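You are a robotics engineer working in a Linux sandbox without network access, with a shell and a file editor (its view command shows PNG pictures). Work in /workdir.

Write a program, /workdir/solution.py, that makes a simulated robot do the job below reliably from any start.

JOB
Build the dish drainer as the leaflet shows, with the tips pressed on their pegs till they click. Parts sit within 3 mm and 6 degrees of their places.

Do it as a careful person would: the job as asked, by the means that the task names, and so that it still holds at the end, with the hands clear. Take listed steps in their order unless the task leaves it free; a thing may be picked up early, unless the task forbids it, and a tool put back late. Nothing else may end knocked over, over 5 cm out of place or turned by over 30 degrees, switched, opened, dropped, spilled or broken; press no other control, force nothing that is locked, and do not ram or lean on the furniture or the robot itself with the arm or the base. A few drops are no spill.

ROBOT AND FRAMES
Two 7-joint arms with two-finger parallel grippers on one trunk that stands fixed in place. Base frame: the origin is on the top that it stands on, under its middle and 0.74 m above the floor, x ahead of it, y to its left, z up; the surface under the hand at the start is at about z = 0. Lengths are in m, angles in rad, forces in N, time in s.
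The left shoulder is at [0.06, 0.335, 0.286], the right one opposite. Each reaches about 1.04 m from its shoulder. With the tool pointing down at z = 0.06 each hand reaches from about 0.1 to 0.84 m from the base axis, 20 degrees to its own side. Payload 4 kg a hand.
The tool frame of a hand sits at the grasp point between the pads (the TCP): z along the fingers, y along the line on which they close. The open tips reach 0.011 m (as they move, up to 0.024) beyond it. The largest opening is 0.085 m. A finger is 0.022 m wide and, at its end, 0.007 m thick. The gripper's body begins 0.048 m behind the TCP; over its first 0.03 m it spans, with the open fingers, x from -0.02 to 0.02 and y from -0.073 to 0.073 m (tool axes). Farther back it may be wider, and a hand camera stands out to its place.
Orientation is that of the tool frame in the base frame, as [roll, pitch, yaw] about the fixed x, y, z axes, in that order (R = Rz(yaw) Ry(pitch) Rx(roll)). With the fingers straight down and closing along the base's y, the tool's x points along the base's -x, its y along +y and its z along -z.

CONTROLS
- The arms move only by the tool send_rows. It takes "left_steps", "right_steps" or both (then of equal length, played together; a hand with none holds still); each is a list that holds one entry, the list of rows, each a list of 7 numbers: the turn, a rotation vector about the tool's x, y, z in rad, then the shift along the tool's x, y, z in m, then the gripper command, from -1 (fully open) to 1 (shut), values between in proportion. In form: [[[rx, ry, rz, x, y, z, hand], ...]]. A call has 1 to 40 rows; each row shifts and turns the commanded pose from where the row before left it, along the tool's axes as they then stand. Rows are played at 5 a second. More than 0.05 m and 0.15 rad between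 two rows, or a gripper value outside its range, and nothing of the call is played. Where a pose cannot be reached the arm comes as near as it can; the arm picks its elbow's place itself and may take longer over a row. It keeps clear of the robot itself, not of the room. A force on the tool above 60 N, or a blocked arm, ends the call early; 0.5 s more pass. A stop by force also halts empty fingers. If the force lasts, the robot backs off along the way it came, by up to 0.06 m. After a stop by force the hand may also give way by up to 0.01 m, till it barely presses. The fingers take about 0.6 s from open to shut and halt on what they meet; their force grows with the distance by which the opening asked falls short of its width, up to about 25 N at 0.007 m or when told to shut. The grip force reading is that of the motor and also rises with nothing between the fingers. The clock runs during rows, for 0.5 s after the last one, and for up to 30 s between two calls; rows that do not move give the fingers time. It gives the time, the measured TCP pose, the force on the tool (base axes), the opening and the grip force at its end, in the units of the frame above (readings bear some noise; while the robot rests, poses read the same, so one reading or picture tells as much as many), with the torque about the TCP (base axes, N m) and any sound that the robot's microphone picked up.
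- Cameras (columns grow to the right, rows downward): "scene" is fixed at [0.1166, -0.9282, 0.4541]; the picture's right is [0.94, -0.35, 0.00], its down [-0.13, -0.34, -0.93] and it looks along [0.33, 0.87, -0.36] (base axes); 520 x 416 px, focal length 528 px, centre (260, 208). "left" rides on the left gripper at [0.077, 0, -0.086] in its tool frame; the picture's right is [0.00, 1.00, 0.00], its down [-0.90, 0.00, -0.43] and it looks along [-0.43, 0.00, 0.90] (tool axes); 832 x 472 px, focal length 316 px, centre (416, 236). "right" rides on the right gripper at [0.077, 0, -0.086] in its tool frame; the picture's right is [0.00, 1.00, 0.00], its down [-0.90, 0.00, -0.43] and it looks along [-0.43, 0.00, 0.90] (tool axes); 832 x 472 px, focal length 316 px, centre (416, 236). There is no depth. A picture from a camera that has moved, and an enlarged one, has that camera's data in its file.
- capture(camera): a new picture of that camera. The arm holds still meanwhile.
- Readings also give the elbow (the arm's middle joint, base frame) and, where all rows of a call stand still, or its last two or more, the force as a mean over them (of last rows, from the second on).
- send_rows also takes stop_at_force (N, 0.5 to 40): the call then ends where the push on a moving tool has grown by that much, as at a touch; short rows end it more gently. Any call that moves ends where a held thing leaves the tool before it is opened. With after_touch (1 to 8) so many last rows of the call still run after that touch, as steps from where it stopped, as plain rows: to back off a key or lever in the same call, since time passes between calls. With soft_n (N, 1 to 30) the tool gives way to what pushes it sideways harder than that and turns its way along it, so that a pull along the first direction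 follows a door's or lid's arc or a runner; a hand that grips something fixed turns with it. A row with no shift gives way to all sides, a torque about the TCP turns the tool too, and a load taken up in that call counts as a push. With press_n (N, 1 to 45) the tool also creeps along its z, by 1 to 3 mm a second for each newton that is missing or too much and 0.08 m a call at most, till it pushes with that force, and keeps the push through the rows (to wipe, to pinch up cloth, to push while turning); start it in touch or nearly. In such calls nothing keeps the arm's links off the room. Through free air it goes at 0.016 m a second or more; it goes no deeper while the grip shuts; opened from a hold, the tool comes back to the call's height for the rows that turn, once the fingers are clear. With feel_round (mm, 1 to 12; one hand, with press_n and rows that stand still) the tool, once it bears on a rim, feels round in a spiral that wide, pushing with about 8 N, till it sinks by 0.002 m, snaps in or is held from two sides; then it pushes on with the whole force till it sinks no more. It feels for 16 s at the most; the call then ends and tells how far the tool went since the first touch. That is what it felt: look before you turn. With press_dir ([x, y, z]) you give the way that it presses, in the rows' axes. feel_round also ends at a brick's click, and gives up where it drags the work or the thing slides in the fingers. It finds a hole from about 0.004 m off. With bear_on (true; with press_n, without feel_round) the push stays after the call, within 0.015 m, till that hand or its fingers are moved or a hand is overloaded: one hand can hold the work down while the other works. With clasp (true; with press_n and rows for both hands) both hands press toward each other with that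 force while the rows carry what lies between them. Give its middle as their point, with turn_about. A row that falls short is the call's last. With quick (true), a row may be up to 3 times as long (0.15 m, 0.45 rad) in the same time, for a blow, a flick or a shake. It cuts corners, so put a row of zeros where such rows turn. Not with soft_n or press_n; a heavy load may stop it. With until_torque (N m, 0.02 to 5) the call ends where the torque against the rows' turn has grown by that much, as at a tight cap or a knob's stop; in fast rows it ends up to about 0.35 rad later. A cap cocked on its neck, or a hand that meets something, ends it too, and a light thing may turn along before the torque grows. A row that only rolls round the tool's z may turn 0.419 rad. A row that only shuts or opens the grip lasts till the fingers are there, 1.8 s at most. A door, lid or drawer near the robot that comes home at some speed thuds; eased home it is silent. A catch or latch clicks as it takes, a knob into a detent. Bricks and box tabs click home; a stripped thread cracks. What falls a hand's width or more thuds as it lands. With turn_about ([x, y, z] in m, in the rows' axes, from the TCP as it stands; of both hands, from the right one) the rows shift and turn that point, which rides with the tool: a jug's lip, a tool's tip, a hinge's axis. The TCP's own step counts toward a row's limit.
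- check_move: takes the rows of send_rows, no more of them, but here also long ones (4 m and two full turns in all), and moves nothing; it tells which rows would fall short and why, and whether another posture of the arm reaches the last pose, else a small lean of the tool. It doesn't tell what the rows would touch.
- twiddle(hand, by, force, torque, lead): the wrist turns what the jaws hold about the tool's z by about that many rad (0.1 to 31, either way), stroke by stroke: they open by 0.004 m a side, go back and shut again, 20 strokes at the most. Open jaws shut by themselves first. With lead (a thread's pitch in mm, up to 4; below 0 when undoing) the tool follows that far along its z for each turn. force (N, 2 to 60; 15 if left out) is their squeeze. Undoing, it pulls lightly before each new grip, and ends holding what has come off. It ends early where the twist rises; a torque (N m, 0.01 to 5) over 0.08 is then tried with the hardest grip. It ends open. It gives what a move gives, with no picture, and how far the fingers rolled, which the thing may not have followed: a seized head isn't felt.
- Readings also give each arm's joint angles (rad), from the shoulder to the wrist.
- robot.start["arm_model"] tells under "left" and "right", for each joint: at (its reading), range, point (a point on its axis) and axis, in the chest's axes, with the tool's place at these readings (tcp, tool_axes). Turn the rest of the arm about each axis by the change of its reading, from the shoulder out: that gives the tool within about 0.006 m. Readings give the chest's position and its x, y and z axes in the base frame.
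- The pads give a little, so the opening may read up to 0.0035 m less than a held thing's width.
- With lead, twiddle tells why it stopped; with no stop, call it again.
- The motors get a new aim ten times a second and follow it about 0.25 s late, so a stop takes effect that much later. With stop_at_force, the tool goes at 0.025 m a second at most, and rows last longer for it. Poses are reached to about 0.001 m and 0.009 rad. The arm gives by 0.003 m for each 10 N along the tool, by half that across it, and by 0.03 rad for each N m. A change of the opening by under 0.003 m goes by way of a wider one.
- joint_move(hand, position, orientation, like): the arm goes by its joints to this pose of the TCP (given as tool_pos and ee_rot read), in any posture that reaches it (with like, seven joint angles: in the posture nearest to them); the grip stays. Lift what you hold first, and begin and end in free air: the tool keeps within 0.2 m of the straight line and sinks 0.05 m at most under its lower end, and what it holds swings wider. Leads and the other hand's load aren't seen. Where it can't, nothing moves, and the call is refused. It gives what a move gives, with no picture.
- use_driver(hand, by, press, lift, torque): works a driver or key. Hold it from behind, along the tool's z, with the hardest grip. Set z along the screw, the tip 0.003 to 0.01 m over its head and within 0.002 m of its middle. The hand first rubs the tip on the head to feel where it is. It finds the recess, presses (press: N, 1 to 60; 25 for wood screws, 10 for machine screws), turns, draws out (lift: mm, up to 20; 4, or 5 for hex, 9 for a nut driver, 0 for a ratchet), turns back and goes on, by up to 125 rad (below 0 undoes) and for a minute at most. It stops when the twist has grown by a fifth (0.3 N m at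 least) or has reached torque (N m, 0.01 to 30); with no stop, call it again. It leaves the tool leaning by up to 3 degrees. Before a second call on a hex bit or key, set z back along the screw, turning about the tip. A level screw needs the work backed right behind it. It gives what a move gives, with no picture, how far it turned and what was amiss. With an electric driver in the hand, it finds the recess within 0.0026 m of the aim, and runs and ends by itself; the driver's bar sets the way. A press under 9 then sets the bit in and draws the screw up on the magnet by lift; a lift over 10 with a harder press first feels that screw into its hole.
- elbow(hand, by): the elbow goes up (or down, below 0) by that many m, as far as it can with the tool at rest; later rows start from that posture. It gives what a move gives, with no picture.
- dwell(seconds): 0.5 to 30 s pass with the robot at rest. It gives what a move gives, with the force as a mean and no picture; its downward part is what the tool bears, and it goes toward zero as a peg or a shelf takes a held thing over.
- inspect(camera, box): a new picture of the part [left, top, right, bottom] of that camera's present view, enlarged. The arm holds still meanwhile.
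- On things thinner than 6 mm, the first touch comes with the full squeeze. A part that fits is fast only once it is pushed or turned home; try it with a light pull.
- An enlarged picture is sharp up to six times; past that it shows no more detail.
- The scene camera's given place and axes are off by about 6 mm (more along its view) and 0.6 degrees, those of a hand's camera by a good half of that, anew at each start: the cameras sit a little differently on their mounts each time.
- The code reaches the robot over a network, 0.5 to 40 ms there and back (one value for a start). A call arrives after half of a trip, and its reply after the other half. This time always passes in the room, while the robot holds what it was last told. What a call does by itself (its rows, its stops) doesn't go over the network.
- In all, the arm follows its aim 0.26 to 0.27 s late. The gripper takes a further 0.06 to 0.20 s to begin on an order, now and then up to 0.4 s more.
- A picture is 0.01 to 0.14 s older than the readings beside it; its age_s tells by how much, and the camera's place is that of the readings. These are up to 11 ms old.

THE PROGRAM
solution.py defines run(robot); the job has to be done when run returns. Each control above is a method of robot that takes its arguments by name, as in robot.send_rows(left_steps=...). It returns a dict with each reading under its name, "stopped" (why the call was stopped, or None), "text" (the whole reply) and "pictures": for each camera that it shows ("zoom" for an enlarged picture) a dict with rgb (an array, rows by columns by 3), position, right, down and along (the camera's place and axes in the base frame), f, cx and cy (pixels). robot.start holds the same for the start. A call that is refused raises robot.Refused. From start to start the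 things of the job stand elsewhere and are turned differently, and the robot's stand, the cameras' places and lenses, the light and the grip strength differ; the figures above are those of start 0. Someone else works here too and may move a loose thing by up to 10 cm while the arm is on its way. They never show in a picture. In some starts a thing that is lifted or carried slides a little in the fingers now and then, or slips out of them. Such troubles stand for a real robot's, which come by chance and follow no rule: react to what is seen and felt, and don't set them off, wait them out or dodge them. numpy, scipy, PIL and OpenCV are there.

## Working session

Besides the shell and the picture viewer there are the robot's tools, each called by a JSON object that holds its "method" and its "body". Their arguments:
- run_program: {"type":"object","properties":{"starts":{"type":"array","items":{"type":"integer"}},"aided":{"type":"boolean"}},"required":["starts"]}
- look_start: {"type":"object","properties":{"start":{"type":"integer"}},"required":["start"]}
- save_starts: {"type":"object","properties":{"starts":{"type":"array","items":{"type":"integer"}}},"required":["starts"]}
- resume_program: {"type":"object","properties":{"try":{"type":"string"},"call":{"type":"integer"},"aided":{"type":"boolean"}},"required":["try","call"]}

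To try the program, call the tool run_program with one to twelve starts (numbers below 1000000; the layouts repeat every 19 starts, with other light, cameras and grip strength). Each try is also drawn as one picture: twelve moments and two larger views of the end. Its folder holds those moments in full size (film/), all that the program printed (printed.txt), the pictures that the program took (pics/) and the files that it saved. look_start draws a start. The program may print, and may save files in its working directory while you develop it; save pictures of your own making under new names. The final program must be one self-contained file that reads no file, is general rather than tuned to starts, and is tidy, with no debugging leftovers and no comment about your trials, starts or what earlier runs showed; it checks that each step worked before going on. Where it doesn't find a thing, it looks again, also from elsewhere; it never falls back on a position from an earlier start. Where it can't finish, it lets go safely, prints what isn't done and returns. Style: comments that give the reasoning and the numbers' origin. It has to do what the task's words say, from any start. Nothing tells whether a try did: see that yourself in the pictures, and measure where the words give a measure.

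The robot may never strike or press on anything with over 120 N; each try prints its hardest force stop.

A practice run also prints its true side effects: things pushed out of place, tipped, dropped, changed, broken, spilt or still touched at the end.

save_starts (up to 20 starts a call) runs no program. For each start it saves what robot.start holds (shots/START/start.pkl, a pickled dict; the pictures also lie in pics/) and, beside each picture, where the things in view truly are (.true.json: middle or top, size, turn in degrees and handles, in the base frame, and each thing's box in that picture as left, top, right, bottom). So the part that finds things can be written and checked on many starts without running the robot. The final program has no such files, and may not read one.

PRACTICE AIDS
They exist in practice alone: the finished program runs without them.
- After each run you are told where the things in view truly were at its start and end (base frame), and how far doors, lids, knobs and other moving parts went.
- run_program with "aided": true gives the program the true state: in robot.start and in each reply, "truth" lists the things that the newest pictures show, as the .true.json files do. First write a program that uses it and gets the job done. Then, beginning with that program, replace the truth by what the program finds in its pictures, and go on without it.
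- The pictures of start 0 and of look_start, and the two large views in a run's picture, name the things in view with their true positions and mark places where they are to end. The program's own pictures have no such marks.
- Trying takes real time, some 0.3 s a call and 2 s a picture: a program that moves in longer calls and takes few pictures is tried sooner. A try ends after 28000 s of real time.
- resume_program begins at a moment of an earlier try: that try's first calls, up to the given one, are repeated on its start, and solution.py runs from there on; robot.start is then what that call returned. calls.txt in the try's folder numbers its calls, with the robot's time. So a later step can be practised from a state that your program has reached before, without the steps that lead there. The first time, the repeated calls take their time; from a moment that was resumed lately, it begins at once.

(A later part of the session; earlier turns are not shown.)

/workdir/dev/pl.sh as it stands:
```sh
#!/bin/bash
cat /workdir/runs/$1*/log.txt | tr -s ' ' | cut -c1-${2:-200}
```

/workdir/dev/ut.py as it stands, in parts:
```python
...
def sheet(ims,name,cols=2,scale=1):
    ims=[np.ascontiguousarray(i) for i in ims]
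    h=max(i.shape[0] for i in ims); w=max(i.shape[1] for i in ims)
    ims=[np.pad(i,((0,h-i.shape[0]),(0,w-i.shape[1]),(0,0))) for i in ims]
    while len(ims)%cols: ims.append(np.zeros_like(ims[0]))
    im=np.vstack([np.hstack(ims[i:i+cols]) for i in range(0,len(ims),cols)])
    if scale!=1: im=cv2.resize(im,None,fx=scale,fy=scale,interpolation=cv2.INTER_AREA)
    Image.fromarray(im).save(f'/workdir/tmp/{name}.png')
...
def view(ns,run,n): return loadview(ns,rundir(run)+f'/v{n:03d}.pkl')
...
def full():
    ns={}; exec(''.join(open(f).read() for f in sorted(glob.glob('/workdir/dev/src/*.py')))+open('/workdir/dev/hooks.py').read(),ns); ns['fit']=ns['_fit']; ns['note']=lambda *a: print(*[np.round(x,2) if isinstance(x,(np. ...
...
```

{"method": "run_program", "body": {"starts": [105,106,107,108,109,110,111,112,113,114,115,116]}}

```text
start 105: the program ran to its end; ended at 981 s after 490 calls; force stops 0; side effects: none; picture: runs/017_start105/film.png
truly, at the start (base frame, m): drainer rail middle [0.184, -0.098, 0.011], turned 132.0 degrees; drainer rail middle [0.149, -0.311, 0.011], turned -84.0 degrees; tall plate hoop middle [0.431, 0.225, 0.064], turned -75.0 degrees; tall plate hoop middle [0.391, 0.215, 0.064], turned -75.0 degrees; tall plate hoop middle [0.472, 0.236, 0.064], turned -75.0 degrees; low plate hoop middle [0.349, 0.204, 0.046], turned -75.0 degrees; low plate hoop middle [0.308, 0.193, 0.046], turned -75.0 degrees; glass peg middle [0.327, -0.291, 0.058], turned 90.0 degrees; glass peg middle [0.372, -0.291, 0.058], turned 90.0 degrees; glass peg middle [0.417, -0.291, 0.058], turned 90.0 degrees; cutlery cup middle [0.616, -0.434, 0.04], turned 104.0 degrees; cup divider middle [0.462, -0.291, 0.054], turned -90.0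 degrees; cup divider middle [0.506, -0.291, 0.054], turned -90.0 degrees; peg tip middle [0.477, -0.5, 0.01], turned 12.0 degrees; peg tip middle [0.451, -0.398, 0.01], turned -52.0 degrees; peg tip middle [0.398, -0.387, 0.01], turned -111.0 degrees
truly, at the end (base frame, m): drainer rail middle [0.464, -0.011, 0.019], turned 90.0 degrees; drainer rail middle [0.364, -0.012, 0.019], turned -90.0 degrees; tall plate hoop middle [0.414, 0.026, 0.064], turned 1.0 degrees; tall plate hoop middle [0.414, 0.06, 0.064], turned 1.0 degrees; tall plate hoop middle [0.415, -0.01, 0.064], turned 1.0 degrees; low plate hoop middle [0.414, -0.084, 0.046], turned -179.0 degrees; low plate hoop middle [0.308, 0.193, 0.046], turned -75.0 degrees; glass peg middle [0.353, -0.146, 0.058], turned 105.0 degrees; glass peg middle [0.415, -0.146, 0.058], turned 132.0 degrees; glass peg middle [0.477, -0.146, 0.058], turned 121.0 degrees; cutlery cup middle [0.416, -0.205, 0.048], turned 91.0 degrees; cup divider middle [0.462, -0.291, 0.054], turned -90.0 degrees; cup divider middle [0.506, -0.291, 0.054], turned -90.0 degrees; peg tip middle [0.415, -0.146, 0.105], turned 41.0 degrees; peg tip middle [0.519, -0.45, 0.01], turned -34.0 degrees; peg tip middle [0.477, -0.146, 0.105], turned -81.0 degrees
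hoop 4: there is none that a hand can get at
hoop 5: it is not where it was
hoop 5: it is not where it was
hoop 5: it is not in the fingers
hoop 5: it is not in the fingers
hoop 5: it is not in the fingers
tip 3: it is not between the fingers
tip 3: it is not between the fingers
tip 3: it is not between the fingers
tip 3: it is not between the fingers
tip 3: it is not between the fingers
tip 3: it is not between the fingers
cup: it is not in its seat
solution.py:1352: UserWarning: Gimbal lock detected. Setting third angle to zero since it is not possible to uniquely determine all angles.
  self.take_stock(views)
cup: there is none that a hand can get at
Not done: ['hoop 4', 'tip 3', 'cup', 'divider 1', 'divider 2']

start 106: the program ran to its end; ended at 1516 s after 750 calls; force stops 0; side effects: none; picture: runs/017_start106/film.png
truly, at the start (base frame, m): drainer rail middle [0.15, 0.099, 0.011], turned 30.0 degrees; drainer rail middle [0.143, -0.33, 0.011], turned 84.0 degrees; tall plate hoop middle [0.456, 0.228, 0.064], turned -89.0 degrees; tall plate hoop middle [0.414, 0.227, 0.064], turned -89.0 degrees; tall plate hoop middle [0.498, 0.228, 0.064], turned -89.0 degrees; low plate hoop middle [0.37, 0.227, 0.046], turned -89.0 degrees; low plate hoop middle [0.328, 0.226, 0.046], turned -89.0 degrees; glass peg middle [0.301, -0.34, 0.058], turned 103.0 degrees; glass peg middle [0.345, -0.33, 0.058], turned 103.0 degrees; glass peg middle [0.389, -0.32, 0.058], turned 103.0 degrees; cutlery cup middle [0.352, -0.544, 0.04], turned -118.0 degrees; cup divider middle [0.433, -0.31, 0.054], turned -77.0 degrees; cup divider middle [0.476, -0.3, 0.054], turned -77.0 degrees; peg tip middle [0.218, -0.124, 0.01], turned -7.0 degrees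; peg tip middle [0.408, -0.439, 0.01], turned 179.0 degrees; peg tip middle [0.22, -0.35, 0.01], turned -120.0 degrees
truly, at the end (base frame, m): drainer rail middle [0.465, -0.011, 0.019], turned 90.0 degrees; drainer rail middle [0.365, -0.011, 0.019], turned -90.0 degrees; tall plate hoop middle [0.415, -0.011, 0.064], turned 1.0 degrees; tall plate hoop middle [0.415, 0.061, 0.064], turned 1.0 degrees; tall plate hoop middle [0.414, 0.025, 0.064], turned 1.0 degrees; low plate hoop middle [0.414, -0.083, 0.046], turned -179.0 degrees; low plate hoop middle [0.415, -0.048, 0.046], turned 0.0 degrees; glass peg middle [0.398, -0.163, 0.017], turned -150.0 degrees; glass peg middle [0.415, -0.146, 0.058], turned 132.0 degrees; glass peg middle [0.477, -0.146, 0.058], turned 133.0 degrees; cutlery cup middle [0.411, -0.207, 0.068], turned -90.0 degrees; cup divider middle [0.433, -0.31, 0.054], turned -77.0 degrees; cup divider middle [0.476, -0.3, 0.054], turned -77.0 degrees; peg tip middle [0.415, -0.146, 0.105], turned -52.0 degrees; peg tip middle [0.477, -0.146, 0.105], turned -121.0 degrees; filter spout middle [0.502, 0.494, 0.101], turned -65.0 degrees
tip 3: it is not in its seat
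tip 3: it does not go in
tip 3: there is none that a hand can get at
cup: it does not go in
cup: it is not where it was
cup: it does not go in
cup: it is not where it was
cup: it does not go in
cup: it is not in its seat
there is no free way for the hand
Not done: ['tip 3', 'cup', 'divider 1', 'divider 2']

start 107: the program ran to its end; ended at 656 s after 269 calls; force stops 0; side effects: none; picture: runs/017_start107/film.png
truly, at the start (base frame, m): drainer rail middle [0.186, 0.128, 0.011], turned 38.0 degrees; drainer rail middle [0.267, -0.125, 0.011], turned -91.0 degrees; tall plate hoop middle [0.554, 0.342, 0.064], turned -105.0 degrees; tall plate hoop middle [0.513, 0.352, 0.064], turned -105.0 degrees; tall plate hoop middle [0.594, 0.331, 0.064], turned -105.0 degrees; low plate hoop middle [0.471, 0.364, 0.046], turned -105.0 degrees; low plate hoop middle [0.43, 0.375, 0.046], turned -105.0 degrees; glass peg middle [0.342, -0.214, 0.058], turned 86.0 degrees; glass peg middle [0.387, -0.217, 0.058], turned 86.0 degrees; glass peg middle [0.432, -0.22, 0.058], turned 86.0 degrees; cutlery cup middle [0.309, -0.372, 0.04], turned 145.0 degrees; cup divider middle [0.477, -0.223, 0.054], turned -94.0 degrees; cup divider middle [0.521, -0.226, 0.054], turned -94.0 degrees; peg tip middle [0.175, -0.033, 0.01], turned -106.0 degrees; peg tip middle [0.177, 0.01, 0.01], turned 3.0 degrees; peg tip middle [0.499, -0.392, 0.01], turned -163.0 degrees
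truly, at the end (base frame, m): drainer rail middle [0.364, 0.088, 0.019], turned 90.0 degrees; drainer rail middle [0.464, 0.089, 0.019], turned -90.0 degrees; tall plate hoop middle [0.414, 0.124, 0.064], turned 2.0 degrees; tall plate hoop middle [0.414, 0.088, 0.064], turned 2.0 degrees; tall plate hoop middle [0.62, 0.31, 0.033], turned -138.0 degrees; low plate hoop middle [0.471, 0.364, 0.046], turned -105.0 degrees; low plate hoop middle [0.415, 0.052, 0.046], turned 0.0 degrees; glass peg middle [0.342, -0.214, 0.058], turned 86.0 degrees; glass peg middle [0.387, -0.217, 0.058], turned 86.0 degrees; glass peg middle [0.432, -0.22, 0.058], turned 86.0 degrees; cutlery cup middle [0.309, -0.372, 0.04], turned 145.0 degrees; cup divider middle [0.477, -0.223, 0.054], turned -94.0 degrees; cup divider middle [0.521, -0.226, 0.054], turned -94.0 degrees; peg tip middle [0.175, -0.033, 0.01], turned -106.0 degrees; peg tip middle [0.177, 0.01, 0.01], turned 3.0 degrees; peg tip middle [0.499, -0.392, 0.01], turned -163.0 degrees
hoop 3: it does not go in
hoop 1: it is not where it was
hoop 1: it is not where it was
there is no free way for the hand
Not done: ['hoop 1', 'hoop 5', 'peg 1', 'peg 2', 'peg 3', 'tip 1', 'tip 2', 'tip 3', 'cup', 'divider

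start 108: the program ran to its end; ended at 110 s after 30 calls; force stops 0; side effects: none; picture: runs/017_start108/film.png
truly, at the start (base frame, m): drainer rail middle [0.264, -0.072, 0.011], turned 93.0 degrees; drainer rail middle [0.185, -0.234, 0.011], turned -87.0 degrees; tall plate hoop middle [0.427, 0.129, 0.064], turned -98.0 degrees; tall plate hoop middle [0.386, 0.135, 0.064], turned -98.0 degrees; tall plate hoop middle [0.469, 0.123, 0.064], turned -98.0 degrees; low plate hoop middle [0.343, 0.141, 0.046], turned -98.0 degrees; low plate hoop middle [0.301, 0.147, 0.046], turned -98.0 degrees; glass peg middle [0.356, -0.428, 0.058], turned 94.0 degrees; glass peg middle [0.401, -0.424, 0.058], turned 94.0 degrees; glass peg middle [0.446, -0.421, 0.058], turned 94.0 degrees; cutlery cup middle [0.435, -0.559, 0.04], turned -134.0 degrees; cup divider middle [0.491, -0.418, 0.054], turned -86.0 degrees; cup divider middle [0.535, -0.415, 0.054], turned -86.0 degrees; peg tip middle [0.246, -0.595, 0.01], turned 73.0 degrees; peg tip middle [0.212, -0.487, 0.01], turned 2.0 degrees; peg tip middle [0.253, -0.206, 0.01], turned 88.0 degrees
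truly, at the end (base frame, m): drainer rail middle [0.264, -0.072, 0.011], turned 93.0 degrees; drainer rail middle [0.185, -0.234, 0.011], turned -87.0 degrees; tall plate hoop middle [0.427, 0.129, 0.064], turned -98.0 degrees; tall plate hoop middle [0.386, 0.135, 0.064], turned -98.0 degrees; tall plate hoop middle [0.469, 0.123, 0.064], turned -98.0 degrees; low plate hoop middle [0.343, 0.141, 0.046], turned -98.0 degrees; low plate hoop middle [0.301, 0.147, 0.046], turned -98.0 degrees; glass peg middle [0.356, -0.428, 0.058], turned 94.0 degrees; glass peg middle [0.401, -0.424, 0.058], turned 94.0 degrees; glass peg middle [0.446, -0.421, 0.058], turned 94.0 degrees; cutlery cup middle [0.435, -0.559, 0.04], turned -134.0 degrees; cup divider middle [0.491, -0.418, 0.054], turned -86.0 degrees; cup divider middle [0.535, -0.415, 0.054], turned -86.0 degrees; peg tip middle [0.246, -0.595, 0.01], turned 73.0 degrees; peg tip middle [0.212, -0.487, 0.01], turned 2.0 degrees; peg tip middle [0.253, -0.206, 0.01], turned 88.0 degrees
there is no free way for the hand
Not done: ['rail 1', 'rail 2', 'hoop 4', 'hoop 3', 'hoop 2', 'hoop 1', 'hoop 5', 'peg 1', 'peg 2', '

start 109: the program ran to its end; ended at 171 s after 49 calls; force stops 0; side effects: none; picture: runs/017_start109/film.png
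truly, at the start (base frame, m): drainer rail middle [0.224, 0.1, 0.011], turned 111.0 degrees; drainer rail middle [0.183, -0.193, 0.011], turned -115.0 degrees; tall plate hoop middle [0.397, 0.323, 0.064], turned -81.0 degrees; tall plate hoop middle [0.355, 0.317, 0.064], turned -81.0 degrees; tall plate hoop middle [0.438, 0.33, 0.064], turned -81.0 degrees; low plate hoop middle [0.312, 0.31, 0.046], turned -81.0 degrees; low plate hoop middle [0.271, 0.304, 0.046], turned -81.0 degrees; glass peg middle [0.357, -0.199, 0.058], turned 86.0 degrees; glass peg middle [0.401, -0.202, 0.058], turned 86.0 degrees; glass peg middle [0.446, -0.206, 0.058], turned 86.0 degrees; cutlery cup middle [0.602, -0.317, 0.04], turned 87.0 degrees; cup divider middle [0.491, -0.209, 0.054], turned -94.0 degrees; cup divider middle [0.535, -0.213, 0.054], turned -94.0 degrees; peg tip middle [0.366, -0.342, 0.01], turned 73.0 degrees; peg tip middle [0.444, -0.353, 0.01], turned -137.0 degrees; peg tip middle [0.459, -0.303, 0.01], turned -41.0 degrees
truly, at the end (base frame, m): drainer rail middle [0.224, 0.1, 0.011], turned 111.0 degrees; drainer rail middle [0.183, -0.193, 0.011], turned -115.0 degrees; tall plate hoop middle [0.397, 0.323, 0.064], turned -81.0 degrees; tall plate hoop middle [0.355, 0.317, 0.064], turned -81.0 degrees; tall plate hoop middle [0.438, 0.33, 0.064], turned -81.0 degrees; low plate hoop middle [0.312, 0.31, 0.046], turned -81.0 degrees; low plate hoop middle [0.271, 0.304, 0.046], turned -81.0 degrees; glass peg middle [0.357, -0.199, 0.058], turned 86.0 degrees; glass peg middle [0.401, -0.202, 0.058], turned 86.0 degrees; glass peg middle [0.446, -0.206, 0.058], turned 86.0 degrees; cutlery cup middle [0.602, -0.317, 0.04], turned 87.0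 degrees; cup divider middle [0.491, -0.209, 0.054], turned -94.0 degrees; cup divider middle [0.535, -0.213, 0.054], turned -94.0 degrees; peg tip middle [0.366, -0.342, 0.01], turned 73.0 degrees; peg tip middle [0.444, -0.353, 0.01], turned -137.0 degrees; peg tip middle [0.459, -0.303, 0.01], turned -41.0 degrees
there is no free way for the hand
Not done: ['rail 1', 'rail 2', 'hoop 4', 'hoop 3', 'hoop 2', 'hoop 1', 'hoop 5', 'peg 1', 'peg 2', '

start 110: the program ran to its end; ended at 924 s after 465 calls; force stops 0; side effects: none; picture: runs/017_start110/film.png
truly, at the start (base frame, m): drainer rail middle [0.227, 0.292, 0.011], turned 98.0 degrees; drainer rail middle [0.207, -0.06, 0.011], turned -42.0 degrees; tall plate hoop middle [0.482, 0.348, 0.064], turned -94.0 degrees; tall plate hoop middle [0.44, 0.351, 0.064], turned -94.0 degrees; tall plate hoop middle [0.524, 0.345, 0.064], turned -94.0 degrees; low plate hoop middle [0.397, 0.354, 0.046], turned -94.0 degrees; low plate hoop middle [0.355, 0.356, 0.046], turned -94.0 degrees; glass peg middle [0.317, -0.202, 0.058], turned 79.0 degrees; glass peg middle [0.361, -0.21, 0.058], turned 79.0 degrees; glass peg middle [0.405, -0.219, 0.058], turned 79.0 degrees; cutlery cup middle [0.542, -0.387, 0.04], turned 42.0 degrees; cup divider middle [0.45, -0.227, 0.054], turned -101.0 degrees; cup divider middle [0.493, -0.235, 0.054], turned -101.0 degrees; peg tip middle [0.299, -0.32, 0.01], turned 5.0 degrees; peg tip middle [0.38, -0.343, 0.01], turned -122.0 degrees; peg tip middle [0.261, -0.377, 0.01], turned -28.0 degrees
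truly, at the end (base frame, m): drainer rail middle [0.364, 0.087, 0.019], turned 90.0 degrees; drainer rail middle [0.464, 0.089, 0.019], turned -90.0 degrees; tall plate hoop middle [0.414, 0.124, 0.064], turned 1.0 degrees; tall plate hoop middle [0.415, 0.16, 0.064], turned 1.0 degrees; tall plate hoop middle [0.415, 0.088, 0.064], turned 1.0 degrees; low plate hoop middle [0.414, 0.016, 0.046], turned 1.0 degrees; low plate hoop middle [0.415, 0.052, 0.046], turned 0.0 degrees; glass peg middle [0.353, -0.046, 0.058], turned 95.0 degrees; glass peg middle [0.415, -0.046, 0.058], turned 95.0 degrees; glass peg middle [0.477, -0.046, 0.058], turned 94.0 degrees; cutlery cup middle [0.414, -0.105, 0.048], turned 91.0 degrees; cup divider middle [0.435, -0.105, 0.058], turned -89.0 degrees; cup divider middle [0.393, -0.105, 0.058], turned -89.0 degrees; peg tip middle [0.415, -0.046, 0.105], turned 94.0 degrees; peg tip middle [0.477, -0.046, 0.105], turned -93.0 degrees; peg tip middle [0.353, -0.046, 0.105], turned 104.0 degrees
rail 2: it is not in the fingers
Not done: []

start 111: the program ran to its end; ended at 804 s after 434 calls; force stops 0; side effects: none; picture: runs/017_start111/film.png
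truly, at the start (base frame, m): drainer rail middle [0.196, 0.13, 0.011], turned -41.0 degrees; drainer rail middle [0.121, -0.152, 0.011], turned 44.0 degrees; tall plate hoop middle [0.442, 0.407, 0.064], turned -84.0 degrees; tall plate hoop middle [0.4, 0.403, 0.064], turned -84.0 degrees; tall plate hoop middle [0.484, 0.411, 0.064], turned -84.0 degrees; low plate hoop middle [0.357, 0.399, 0.046], turned -84.0 degrees; low plate hoop middle [0.315, 0.394, 0.046], turned -84.0 degrees; glass peg middle [0.367, -0.105, 0.058], turned 87.0 degrees; glass peg middle [0.412, -0.107, 0.058], turned 87.0 degrees; glass peg middle [0.457, -0.109, 0.058], turned 87.0 degrees; cutlery cup middle [0.393, -0.264, 0.04], turned 170.0 degrees; cup divider middle [0.502, -0.111, 0.054], turned -93.0 degrees; cup divider middle [0.546, -0.112, 0.054], turned -93.0 degrees; peg tip middle [0.16, 0.005, 0.01], turned -177.0 degrees; peg tip middle [0.313, -0.082, 0.01], turned -42.0 degrees; peg tip middle [0.29, -0.27, 0.01], turned -41.0 degrees
truly, at the end (base frame, m): drainer rail middle [0.365, 0.187, 0.019], turned -90.0 degrees; drainer rail middle [0.465, 0.189, 0.019], turned 90.0 degrees; tall plate hoop middle [0.415, 0.188, 0.064], turned 1.0 degrees; tall plate hoop middle [0.414, 0.26, 0.064], turned 1.0 degrees; tall plate hoop middle [0.414, 0.224, 0.064], turned 1.0 degrees; low plate hoop middle [0.416, 0.116, 0.046], turned 1.0 degrees; low plate hoop middle [0.414, 0.152, 0.046], turned 1.0 degrees; glass peg middle [0.353, 0.054, 0.058], turned 119.0 degrees; glass peg middle [0.415, 0.054, 0.058], turned 102.0 degrees; glass peg middle [0.477, 0.054, 0.058], turned 102.0 degrees; cutlery cup middle [0.416, -0.006, 0.048], turned 90.0 degrees; cup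 divider middle [0.395, -0.007, 0.058], turned -90.0 degrees; cup divider middle [0.437, -0.005, 0.058], turned -90.0 degrees; peg tip middle [0.415, 0.054, 0.105], turned 150.0 degrees; peg tip middle [0.477, 0.054, 0.105], turned -57.0 degrees; peg tip middle [0.292, -0.197, 0.01], turned 33.0 degrees
tip 3: it is not where it was
tip 3: it does not go in
tip 3: there is none that a hand can get at
Not done: ['tip 3']

start 112: the program ran to its end; ended at 790 s after 419 calls; force stops 0; side effects: none; picture: runs/017_start112/film.png
truly, at the start (base frame, m): drainer rail middle [0.15, 0.073, 0.011], turned 53.0 degrees; drainer rail middle [0.191, -0.207, 0.011], turned -125.0 degrees; tall plate hoop middle [0.459, 0.281, 0.064], turned -117.0 degrees; tall plate hoop middle [0.422, 0.301, 0.064], turned -117.0 degrees; tall plate hoop middle [0.496, 0.262, 0.064], turned -117.0 degrees; low plate hoop middle [0.383, 0.321, 0.046], turned -117.0 degrees; low plate hoop middle [0.346, 0.34, 0.046], turned -117.0 degrees; glass peg middle [0.312, -0.256, 0.058], turned 91.0 degrees; glass peg middle [0.357, -0.256, 0.058], turned 91.0 degrees; glass peg middle [0.402, -0.255, 0.058], turned 91.0 degrees; cutlery cup middle [0.531, -0.364, 0.04], turned 69.0 degrees; cup divider middle [0.447, -0.255, 0.054], turned -89.0 degrees; cup divider middle [0.491, -0.254, 0.054], turned -89.0 degrees; peg tip middle [0.365, -0.319, 0.01], turned 81.0 degrees; peg tip middle [0.353, -0.386, 0.01], turned 124.0 degrees; peg tip middle [0.47, -0.447, 0.01], turned 165.0 degrees
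truly, at the end (base frame, m): drainer rail middle [0.464, 0.039, 0.019], turned 90.0 degrees; drainer rail middle [0.364, 0.038, 0.019], turned -90.0 degrees; tall plate hoop middle [0.414, 0.038, 0.064], turned 1.0 degrees; tall plate hoop middle [0.414, 0.11, 0.064], turned 1.0 degrees; tall plate hoop middle [0.414, 0.074, 0.064], turned 1.0 degrees; low plate hoop middle [0.414, -0.034, 0.046], turned 1.0 degrees; low plate hoop middle [0.414, 0.002, 0.046], turned 1.0 degrees; glass peg middle [0.353, -0.096, 0.058], turned 122.0 degrees; glass peg middle [0.415, -0.096, 0.058], turned 108.0 degrees; glass peg middle [0.477, -0.096, 0.058], turned 106.0 degrees; cutlery cup middle [0.416, -0.155, 0.048], turned 90.0 degrees; cup divider middle [0.437, -0.154, 0.058], turned -90.0 degrees; cup divider middle [0.394, -0.155, 0.058], turned -90.0 degrees; peg tip middle [0.415, -0.096, 0.106], turned 110.0 degrees; peg tip middle [0.353, -0.391, 0.01], turned 136.0 degrees; peg tip middle [0.477, -0.096, 0.105], turned -149.0 degrees
tip 3: it does not go in
tip 3: there is none that a hand can get at
Not done: ['tip 3']

start 113: the program ran to its end; ended at 647 s after 306 calls; force stops 0; side effects: none; picture: runs/017_start113/film.png
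truly, at the start (base frame, m): drainer rail middle [0.18, 0.127, 0.011], turned -33.0 degrees; drainer rail middle [0.156, -0.087, 0.011], turned 161.0 degrees; tall plate hoop middle [0.392, 0.299, 0.064], turned -88.0 degrees; tall plate hoop middle [0.35, 0.297, 0.064], turned -88.0 degrees; tall plate hoop middle [0.434, 0.301, 0.064], turned -88.0 degrees; low plate hoop middle [0.306, 0.296, 0.046], turned -88.0 degrees; low plate hoop middle [0.264, 0.294, 0.046], turned -88.0 degrees; glass peg middle [0.29, -0.265, 0.058], turned 73.0 degrees; glass peg middle [0.333, -0.278, 0.058], turned 73.0 degrees; glass peg middle [0.377, -0.291, 0.058], turned 73.0 degrees; cutlery cup middle [0.484, -0.454, 0.04], turned 132.0 degrees; cup divider middle [0.42, -0.305, 0.054], turned -107.0 degrees; cup divider middle [0.462, -0.317, 0.054], turned -107.0 degrees; peg tip middle [0.269, -0.418, 0.01], turned 115.0 degrees; peg tip middle [0.601, -0.282, 0.01], turned -62.0 degrees; peg tip middle [0.162, -0.226, 0.01], turned 114.0 degrees
truly, at the end (base frame, m): drainer rail middle [0.365, 0.038, 0.019], turned -90.0 degrees; drainer rail middle [0.465, 0.039, 0.019], turned -90.0 degrees; tall plate hoop middle [0.414, 0.071, 0.064], turned 1.0 degrees; tall plate hoop middle [0.415, 0.038, 0.064], turned 0.0 degrees; tall plate hoop middle [0.434, 0.301, 0.064], turned -88.0 degrees; low plate hoop middle [0.306, 0.296, 0.046], turned -88.0 degrees; low plate hoop middle [0.264, 0.294, 0.046], turned -88.0 degrees; glass peg middle [0.353, -0.096, 0.058], turned 168.0 degrees; glass peg middle [0.415, -0.096, 0.058], turned 87.0 degrees; glass peg middle [0.477, -0.096, 0.058], turned 87.0 degrees; cutlery cup middle [0.484, -0.454, 0.04], turned 132.0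 degrees; cup divider middle [0.417, -0.304, 0.054], turned -107.0 degrees; cup divider middle [0.459, -0.317, 0.054], turned -107.0 degrees; peg tip middle [0.415, -0.096, 0.105], turned -110.0 degrees; peg tip middle [0.477, -0.096, 0.105], turned -32.0 degrees; peg tip middle [0.353, -0.095, 0.105], turned 130.0 degrees
solution.py:1335: UserWarning: Gimbal lock detected. Setting third angle to zero since it is not possible to uniquely determine all angles.
  self.take_stock(views)
hoop 4: there is none that a hand can get at
hoop 2: there is none that a hand can get at
hoop 1: there is none that a hand can get at
hoop 5: there is none that a hand can get at
tip 1: it is not between the fingers
tip 1: it is not between the fingers
solution.py:1566: UserWarning: Gimbal lock detected. Setting third angle to zero since it is not possible to uniquely determine all angles.
  self.take(grip)
cup: it is not where it was
solution.py:1348: UserWarning: Gimbal lock detected. Setting third angle to zero since it is not possible to uniquely determine all angles.
  self.take_stock(views, area_round(place[None], 0.22))
cup: there is none that a hand can get at
Not done: ['hoop 4', 'hoop 2', 'hoop 1', 'hoop 5', 'cup', 'divider 1', 'divider 2']

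start 114: the program ran to its end; ended at 904 s after 498 calls; force stops 0; side effects: none; picture: runs/017_start114/film.png
truly, at the start (base frame, m): drainer rail middle [0.166, -0.017, 0.011], turned -125.0 degrees; tall plate hoop middle [0.43, 0.369, 0.064], turned -83.0 degrees; tall plate hoop middle [0.389, 0.364, 0.064], turned -83.0 degrees; tall plate hoop middle [0.472, 0.375, 0.064], turned -83.0 degrees; low plate hoop middle [0.345, 0.358, 0.046], turned -83.0 degrees; low plate hoop middle [0.304, 0.353, 0.046], turned -83.0 degrees; glass peg middle [0.32, -0.233, 0.058], turned 93.0 degrees; glass peg middle [0.365, -0.231, 0.058], turned 93.0 degrees; glass peg middle [0.41, -0.229, 0.058], turned 93.0 degrees; cutlery cup middle [0.508, -0.364, 0.04], turned -109.0 degrees; cup divider middle [0.455, -0.226, 0.054], turned -87.0 degrees; cup divider middle [0.499, -0.224, 0.054], turned -87.0 degrees; peg tip middle [0.17, -0.348, 0.01], turned 57.0 degrees; peg tip middle [0.224, -0.186, 0.01], turned 172.0 degrees; peg tip middle [0.362, -0.365, 0.01], turned 87.0 degrees; peg holder middle [0.408, -0.229, 0.015], turned -87.0 degrees
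truly, at the end (base frame, m): drainer rail middle [0.365, 0.088, 0.019], turned 90.0 degrees; drainer rail middle [0.465, 0.089, 0.019], turned -90.0 degrees; tall plate hoop middle [0.414, 0.124, 0.064], turned 1.0 degrees; tall plate hoop middle [0.415, 0.16, 0.064], turned 1.0 degrees; tall plate hoop middle [0.415, 0.088, 0.064], turned 1.0 degrees; low plate hoop middle [0.415, 0.016, 0.046], turned 1.0 degrees; low plate hoop middle [0.414, 0.052, 0.046], turned 1.0 degrees; glass peg middle [0.352, -0.046, 0.058], turned 123.0 degrees; glass peg middle [0.415, -0.046, 0.058], turned 123.0 degrees; glass peg middle [0.477, -0.046, 0.058], turned 107.0 degrees; cutlery cup middle [0.415, -0.104, 0.048], turned -90.0 degrees; cup divider middle [0.393, -0.103, 0.058], turned -90.0 degrees; cup divider middle [0.436, -0.103, 0.058], turned -90.0 degrees; peg tip middle [0.218, -0.268, 0.011], turned -160.0 degrees; peg tip middle [0.415, -0.046, 0.105], turned -158.0 degrees; peg tip middle [0.477, -0.046, 0.105], turned 117.0 degrees
hoop 2: there is none that a hand can get at
tip 3: it is not in the fingers
tip 3: it is not between the fingers
tip 3: it is not between the fingers
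tip 3: it is not between the fingers
tip 3: it is not between the fingers
tip 3: it is not between the fingers
Not done: ['hoop 2', 'tip 3']

start 115: the program ran to its end; ended at 689 s after 357 calls; force stops 0; side effects: none; picture: runs/017_start115/film.png
truly, at the start (base frame, m): drainer rail middle [0.256, 0.112, 0.011], turned -104.0 degrees; drainer rail middle [0.161, -0.093, 0.011], turned -88.0 degrees; tall plate hoop middle [0.46, 0.34, 0.064], turned -83.0 degrees; tall plate hoop middle [0.418, 0.335, 0.064], turned -83.0 degrees; tall plate hoop middle [0.502, 0.345, 0.064], turned -83.0 degrees; low plate hoop middle [0.375, 0.33, 0.046], turned -83.0 degrees; low plate hoop middle [0.333, 0.326, 0.046], turned -83.0 degrees; glass peg middle [0.34, -0.228, 0.058], turned 77.0 degrees; glass peg middle [0.384, -0.238, 0.058], turned 77.0 degrees; glass peg middle [0.428, -0.248, 0.058], turned 77.0 degrees; cutlery cup middle [0.267, -0.102, 0.04], turned 4.0 degrees; cup divider middle [0.472, -0.258, 0.054], turned -103.0 degrees; cup divider middle [0.515, -0.268, 0.054], turned -103.0 degrees; peg tip middle [0.289, -0.337, 0.01], turned -123.0 degrees; peg tip middle [0.243, -0.288, 0.01], turned -174.0 degrees; peg tip middle [0.644, -0.364, 0.01], turned 156.0 degrees
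truly, at the end (base frame, m): drainer rail middle [0.466, 0.089, 0.019], turned -90.0 degrees; drainer rail middle [0.366, 0.088, 0.019], turned -90.0 degrees; tall plate hoop middle [0.416, 0.16, 0.064], turned 1.0 degrees; tall plate hoop middle [0.415, 0.124, 0.064], turned 1.0 degrees; tall plate hoop middle [0.415, 0.088, 0.064], turned 1.0 degrees; low plate hoop middle [0.415, 0.016, 0.046], turned 1.0 degrees; low plate hoop middle [0.415, 0.052, 0.046], turned 1.0 degrees; glass peg middle [0.353, -0.046, 0.058], turned 106.0 degrees; glass peg middle [0.477, -0.046, 0.058], turned 92.0 degrees; glass peg middle [0.415, -0.046, 0.058], turned 107.0 degrees; cutlery cup middle [0.416, -0.105, 0.048], turned -90.0 degrees; cup divider middle [0.472, -0.258, 0.054], turned -103.0 degrees; cup divider middle [0.515, -0.268, 0.054], turned -103.0 degrees; peg tip middle [0.415, -0.046, 0.105], turned -4.0 degrees; peg tip middle [0.353, -0.046, 0.105], turned -55.0 degrees; peg tip middle [0.477, -0.046, 0.105], turned -175.0 degrees
hoop 5: it is not between the fingers
cup: it is not in its seat
cup: there is none that a hand can get at
Not done: ['cup', 'divider 1', 'divider 2']

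start 116: the program ran to its end; ended at 966 s after 521 calls; force stops 0; side effects: none; picture: runs/017_start116/film.png
truly, at the start (base frame, m): drainer rail middle [0.186, 0.156, 0.011], turned 69.0 degrees; drainer rail middle [0.156, -0.121, 0.011], turned -72.0 degrees; tall plate hoop middle [0.454, 0.335, 0.064], turned -88.0 degrees; tall plate hoop middle [0.412, 0.334, 0.064], turned -88.0 degrees; tall plate hoop middle [0.496, 0.336, 0.064], turned -88.0 degrees; low plate hoop middle [0.369, 0.333, 0.046], turned -88.0 degrees; low plate hoop middle [0.327, 0.332, 0.046], turned -88.0 degrees; glass peg middle [0.337, -0.21, 0.058], turned 90.0 degrees; glass peg middle [0.382, -0.21, 0.058], turned 90.0 degrees; glass peg middle [0.427, -0.21, 0.058], turned 90.0 degrees; cutlery cup middle [0.378, -0.407, 0.04], turned 52.0 degrees; cup divider middle [0.472, -0.21, 0.054], turned -90.0 degrees; cup divider middle [0.516, -0.21, 0.054], turned -90.0 degrees; peg tip middle [0.159, -0.288, 0.01], turned 69.0 degrees; peg tip middle [0.408, -0.278, 0.01], turned -35.0 degrees; peg tip middle [0.497, -0.305, 0.01], turned -126.0 degrees
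truly, at the end (base frame, m): drainer rail middle [0.365, 0.088, 0.019], turned 90.0 degrees; drainer rail middle [0.465, 0.089, 0.019], turned -90.0 degrees; tall plate hoop middle [0.415, 0.088, 0.064], turned 0.0 degrees; tall plate hoop middle [0.415, 0.161, 0.064], turned 1.0 degrees; tall plate hoop middle [0.414, 0.125, 0.064], turned 1.0 degrees; low plate hoop middle [0.409, 0.016, 0.06], turned 3.0 degrees; low plate hoop middle [0.415, 0.052, 0.046], turned 0.0 degrees; glass peg middle [0.353, -0.046, 0.058], turned 105.0 degrees; glass peg middle [0.415, -0.046, 0.058], turned 121.0 degrees; glass peg middle [0.477, -0.046, 0.058], turned 105.0 degrees; cutlery cup middle [0.416, -0.105, 0.048], turned 89.0 degrees; cup divider middle [0.437, -0.104, 0.058], turned -91.0 degrees; cup divider middle [0.396, -0.105, 0.058], turned -90.0 degrees; peg tip middle [0.353, -0.046, 0.105], turned 158.0 degrees; peg tip middle [0.477, -0.046, 0.105], turned -22.0 degrees; peg tip middle [0.415, -0.046, 0.105], turned -33.0 degrees
hoop 5: it is not in its seat
hoop 5: it is not between the fingers
hoop 5: it is not in the fingers
hoop 5: it is not where it was
hoop 5: it is not in the fingers
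hoop 5: it is not in the fingers
Not done: ['hoop 5']
```

```bash
cd /workdir/dev; for r in 105 108 109 113; do echo "== $r"; ./pl.sh 017_start$r 190 | grep -E "found|gone|PRINT|calib|!!" | head -24; done
```

```text
== 105
calibrated right 0.77 [415.06 -68.68 0.17 0. 0. -89.94] [ 1.36 -3.94 2.85 2.38 3.07 -4.2 ] 99.61
calibrated left 0.83 [414.96 -69.36 0.2 0. 0. -90. ] [-0.46 2.06 4.54 -2.01 -0.94 0.22] 99.33
 found hoop holder (389 215 0 | 0 0 104) 0.76 (395 -212 0 | 0 0 -179) 0.25
 found peg holder (414 -288 0 | 0 0 90) 0.77 (337 -207 0 | 0 0 177) 0.26
 found tall hoop (430 225 7 | 1 0 104) 0.96 (389 214 7 | 1 0 104) 0.96 (470 236 7 | 1 0 104) 0.96 (399 248 7 | 1 0 12) 0.25
 found low hoop (348 204 7 | 0 0 104) 0.95 (411 221 7 | 0 0 107) 0.68 (317 190 7 | 0 0 103) 0.68
 found divider (460 -288 8 | 1 0 90) 0.92 (505 -289 7 | 1 0 90) 0.90 (524 -264 7 | 0 0 16) 0.30
 found peg (326 -289 8 | 0 0 0) 0.92 (371 -289 8 | 0 0 0) 0.88 (416 -289 8 | 0 0 0) 0.88 (447 -290 8 | 0 0 0) 0.08
 found rail (183 -96 0 | 0 0 131) 0.98 (148 -309 0 | 0 0 96) 0.96
 found cup (616 -432 0 | 0 0 14) 0.73
 found tip (450 -396 0 | 0 0 0) 0.90 (397 -385 0 | 0 0 0) 0.90 (477 -498 0 | 0 0 0) 0.86 (509 548 0 | 0 0 0) 0.31
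PRINT hoop 4: there is none that a hand can get at
 held [ 0.14 -0.04 0.19 2.67 -0.32 0.08] 0.76 0.25 28 !!
 placed [ 0.02 0.2 -0.12 1.84 0.16 1.29] miss 2.93 0.94 0.96 29 !!
PRINT hoop 5: it is not where it was
 found low hoop (465 222 7 | 0 0 103) 0.66 (424 237 7 | 0 0 103) 0.54
PRINT hoop 5: it is not where it was
 found low hoop (470 227 7 | 0 0 104) 0.83 (323 189 7 | 0 0 101) 0.48
 DROPPED !! [472.61 229.53 7.84 0.32 0.11 104.37] 0.0 404.9
PRINT hoop 5: it is not in the fingers
 found low hoop (474 230 7 | 0 0 101) 0.66 (320 196 7 | 0 0 104) 0.64
 DROPPED !! [471.89 230.28 7.86 -1.29 -0.11 104.71] 0.0 430.1
PRINT hoop 5: it is not in the fingers
 found low hoop (474 230 7 | 0 0 101) 0.69 (365 204 7 | 0 0 103) 0.52
== 108
calibrated right 0.83 [ 414.63 -169.68 -0.07 0. -0. -89.81] [-2.7 1.3 -2.55 -1.23 -2.01 -4.88] 99.56
PRINT there is no free way for the hand
PRINT Not done: ['rail 1', 'rail 2', 'hoop 4', 'hoop 3', 'hoop 2', 'hoop 1', 'hoop 5', 'peg 1', 'peg 2', 'peg 3', 'tip 1', 'tip 2', 'tip 3', 'cup', 'divider 1', 'divider 2']
== 109
calibrated right 0.87 [415.08 30.42 -0.09 0. -0. -89.91] [ 1.85 0.92 -1.41 5.73 1.4 -0.27] 100.05
calibrated left 0.88 [414.77 29.99 -0.1 0. -0. -89.88] [ 0.21 -0.25 -2.12 -1.35 6.6 -0.25] 99.92
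 found hoop holder (409 -125 0 | 0 0 -4) 0.46 (360 317 0 | 0 0 98) 0.44
 found peg holder (278 347 0 | 0 0 8) 0.07 (382 278 0 | 0 0 6) 0.02
 found tall hoop (558 352 6 | 89 0 -81) 0.43 (477 -235 7 | 0 0 73) 0.42 (246 286 6 | 89 0 98) 0.36 (507 323 6 | 90 0 -82) 0.31
 found low hoop (355 -191 7 | 0 0 94) 0.68 (400 -218 7 | 0 0 86) 0.64 (169 13 6 | 89 0 110) 0.63
 found divider (347 257 1 | 90 0 -170) 0.35 (420 291 1 | 90 0 -168) 0.22 (373 -120 8 | 0 0 -2) 0.14
 found peg (221 91 8 | 90 0 19) 0.44 (181 -185 8 | 90 0 159) 0.42 (263 9 0 | 0 0 0) 0.41 (226 -104 0 | 0 0 0) 0.34
 found rail (182 -193 0 | 0 0 65) 0.97 (210 134 0 | 0 0 110) 0.76
 found cup (601 -316 0 | 0 0 177) 0.88 (411 326 0 | 0 0 98) 0.50
 found tip (443 -353 0 | 0 0 0) 0.90 (366 -342 0 | 0 0 0) 0.90 (459 -303 0 | 0 0 0) 0.88 (406 296 0 | 0 0 0) 0.46
PRINT there is no free way for the hand
PRINT Not done: ['rail 1', 'rail 2', 'hoop 4', 'hoop 3', 'hoop 2', 'hoop 1', 'hoop 5', 'peg 1', 'peg 2', 'peg 3', 'tip 1', 'tip 2', 'tip 3', 'cup', 'divider 1', 'divider 2']
== 113
calibrated right 0.82 [414.21 -19.91 0.02 -0. -0. -89.89] [ 2.44 4.56 5.03 -10.72 -1.27 0.41] 100.51
calibrated left 0.85 [414.73 -19.78 0.03 -0. -0. -90.09] [ 1.53 -2.56 0.41 -1.98 -2.64 0.34] 100.03
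 found hoop holder (284 295 0 | 0 0 91) 0.69
 found peg holder (373 -291 0 | 0 0 73) 0.78 (431 257 0 | 0 0 0) 0.15
 found tall hoop (349 297 7 | 0 0 92) 0.96 (384 298 7 | 4 0 92) 0.96 (555 313 6 | 90 0 -87) 0.58 (503 288 6 | 90 0 -87) 0.56
 found low hoop (305 295 7 | 0 0 92) 0.95 (277 280 7 | 0 0 90) 0.89 (353 290 7 | 0 0 92) 0.71
 found divider (418 -303 7 | 1 0 73) 0.92 (460 -316 7 | 1 0 73) 0.91 (406 -281 7 | 0 0 159) 0.28
 found peg (289 -265 7 | 0 0 0) 0.92 (332 -278 7 | 0 0 0) 0.90 (375 -291 7 | 0 0 0) 0.88 (426 -309 8 | 0 0 0) 0.06
 found rail (155 -87 0 | 0 0 160) 0.98 (179 126 0 | 0 0 147) 0.98
 found cup (332 -655 64 | 179 89 0) 0.52 (482 -453 0 | 0 0 42) 0.49
 found tip (161 -227 0 | 0 0 0) 0.90 (268 -417 0 | 0 0 0) 0.88 (599 -282 0 | 0 0 0) 0.77 (395 332 0 | 0 0 0) 0.56
PRINT hoop 4: there is none that a hand can get at
 felt round !! the left tool went since the first touch: [0.0027, 0.0001, -0.0012]
 again !!
 held [ 0.04 -0.32 -3.6 -4.15 6.21 -0.3 ] 0.82 0.18 34 !!
 felt round !! the left tool went since the first touch: [0.0039, -0.0012, -0.0242] | stopped in row 2 (left hand): it sank and bears again, or is held from two sides; the commanded pose is 
 placed [ 0.19 -0.31 -0.13 -3.78 0.12 0.62] miss 4.73 0.89 0.95 36 !!
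PRINT hoop 2: there is none that a hand can get at
PRINT hoop 1: there is none that a hand can get at
PRINT hoop 5: there is none that a hand can get at
 held [ 0.29 -0.27 -3.74 0.23 -1.35 -0. ] 0.76 0.09 39 !!
 held [ 0.69 -0.31 -3.36 0.04 -2.03 -0.01] 0.8 0.08 44 !!
PRINT tip 1: it is not between the fingers
 found tip (600 -283 0 | 0 0 0) 0.91
```

```bash
cd /workdir/dev; cat ../tmp/t4.py; python -c "
from ut import *
ns=full()
sheet([view(ns,r,n).rgb.astype(np.uint8) for r,n in (('017_start109',1),('017_start109',2),('017_start109',3),('017_start113',1),('017_start113',2),('017_start113',3))],'o',2,0.9)
"
```

```text
import sys,time; sys.path.insert(0,'/workdir/dev')
from ut import *
ns=lib(); globals().update(ns)
np.set_printoptions(suppress=True,precision=1,linewidth=200)
def pp(pose): return np.r_[pose[:3,3]*1000, Rotation.from_matrix(pose[:3,:3]).as_euler('xyz')/DEG]
def survey(s):
    vs=[loadview(ns,glob.glob(f'/workdir/runs/01[34]_start{s}/v00{k}.pkl')[0]) for k in range(1,7)]
    for v in vs: v.lens=vs[0 if v.side=='left' else 3].lens
    return vs
def truth(s):
    import json
    T={}
    for f in glob.glob(f'/workdir/shots/{s%19}/pics/*.true.json'):
        for t in json.load(open(f))['things']: T[(t['name'],tuple(t['centre']))]=t
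    return list(T.values())
AREA=((0.05,-0.75),(0.76,0.55))
if __name__=='__main__':
  for s in map(int,sys.argv[1:]):
    vs=survey(s); cover=[Thing('robot',np.eye(4),ROBOT_SHAPE)]
    for kind,floor in (('tray and rim',0),('leaflet',0)):
        t0=time.time()
        c=list(itertools.islice(likely_poses(kind,0,vs,cover,AREA,floor),4))
        print(s,kind,round(time.time()-t0,1),[(round(float(a),2),pp(b)[[0,1,5]].round().tolist()) for a,b in c])
        cover.append(Thing(kind,c[0][1]))
```

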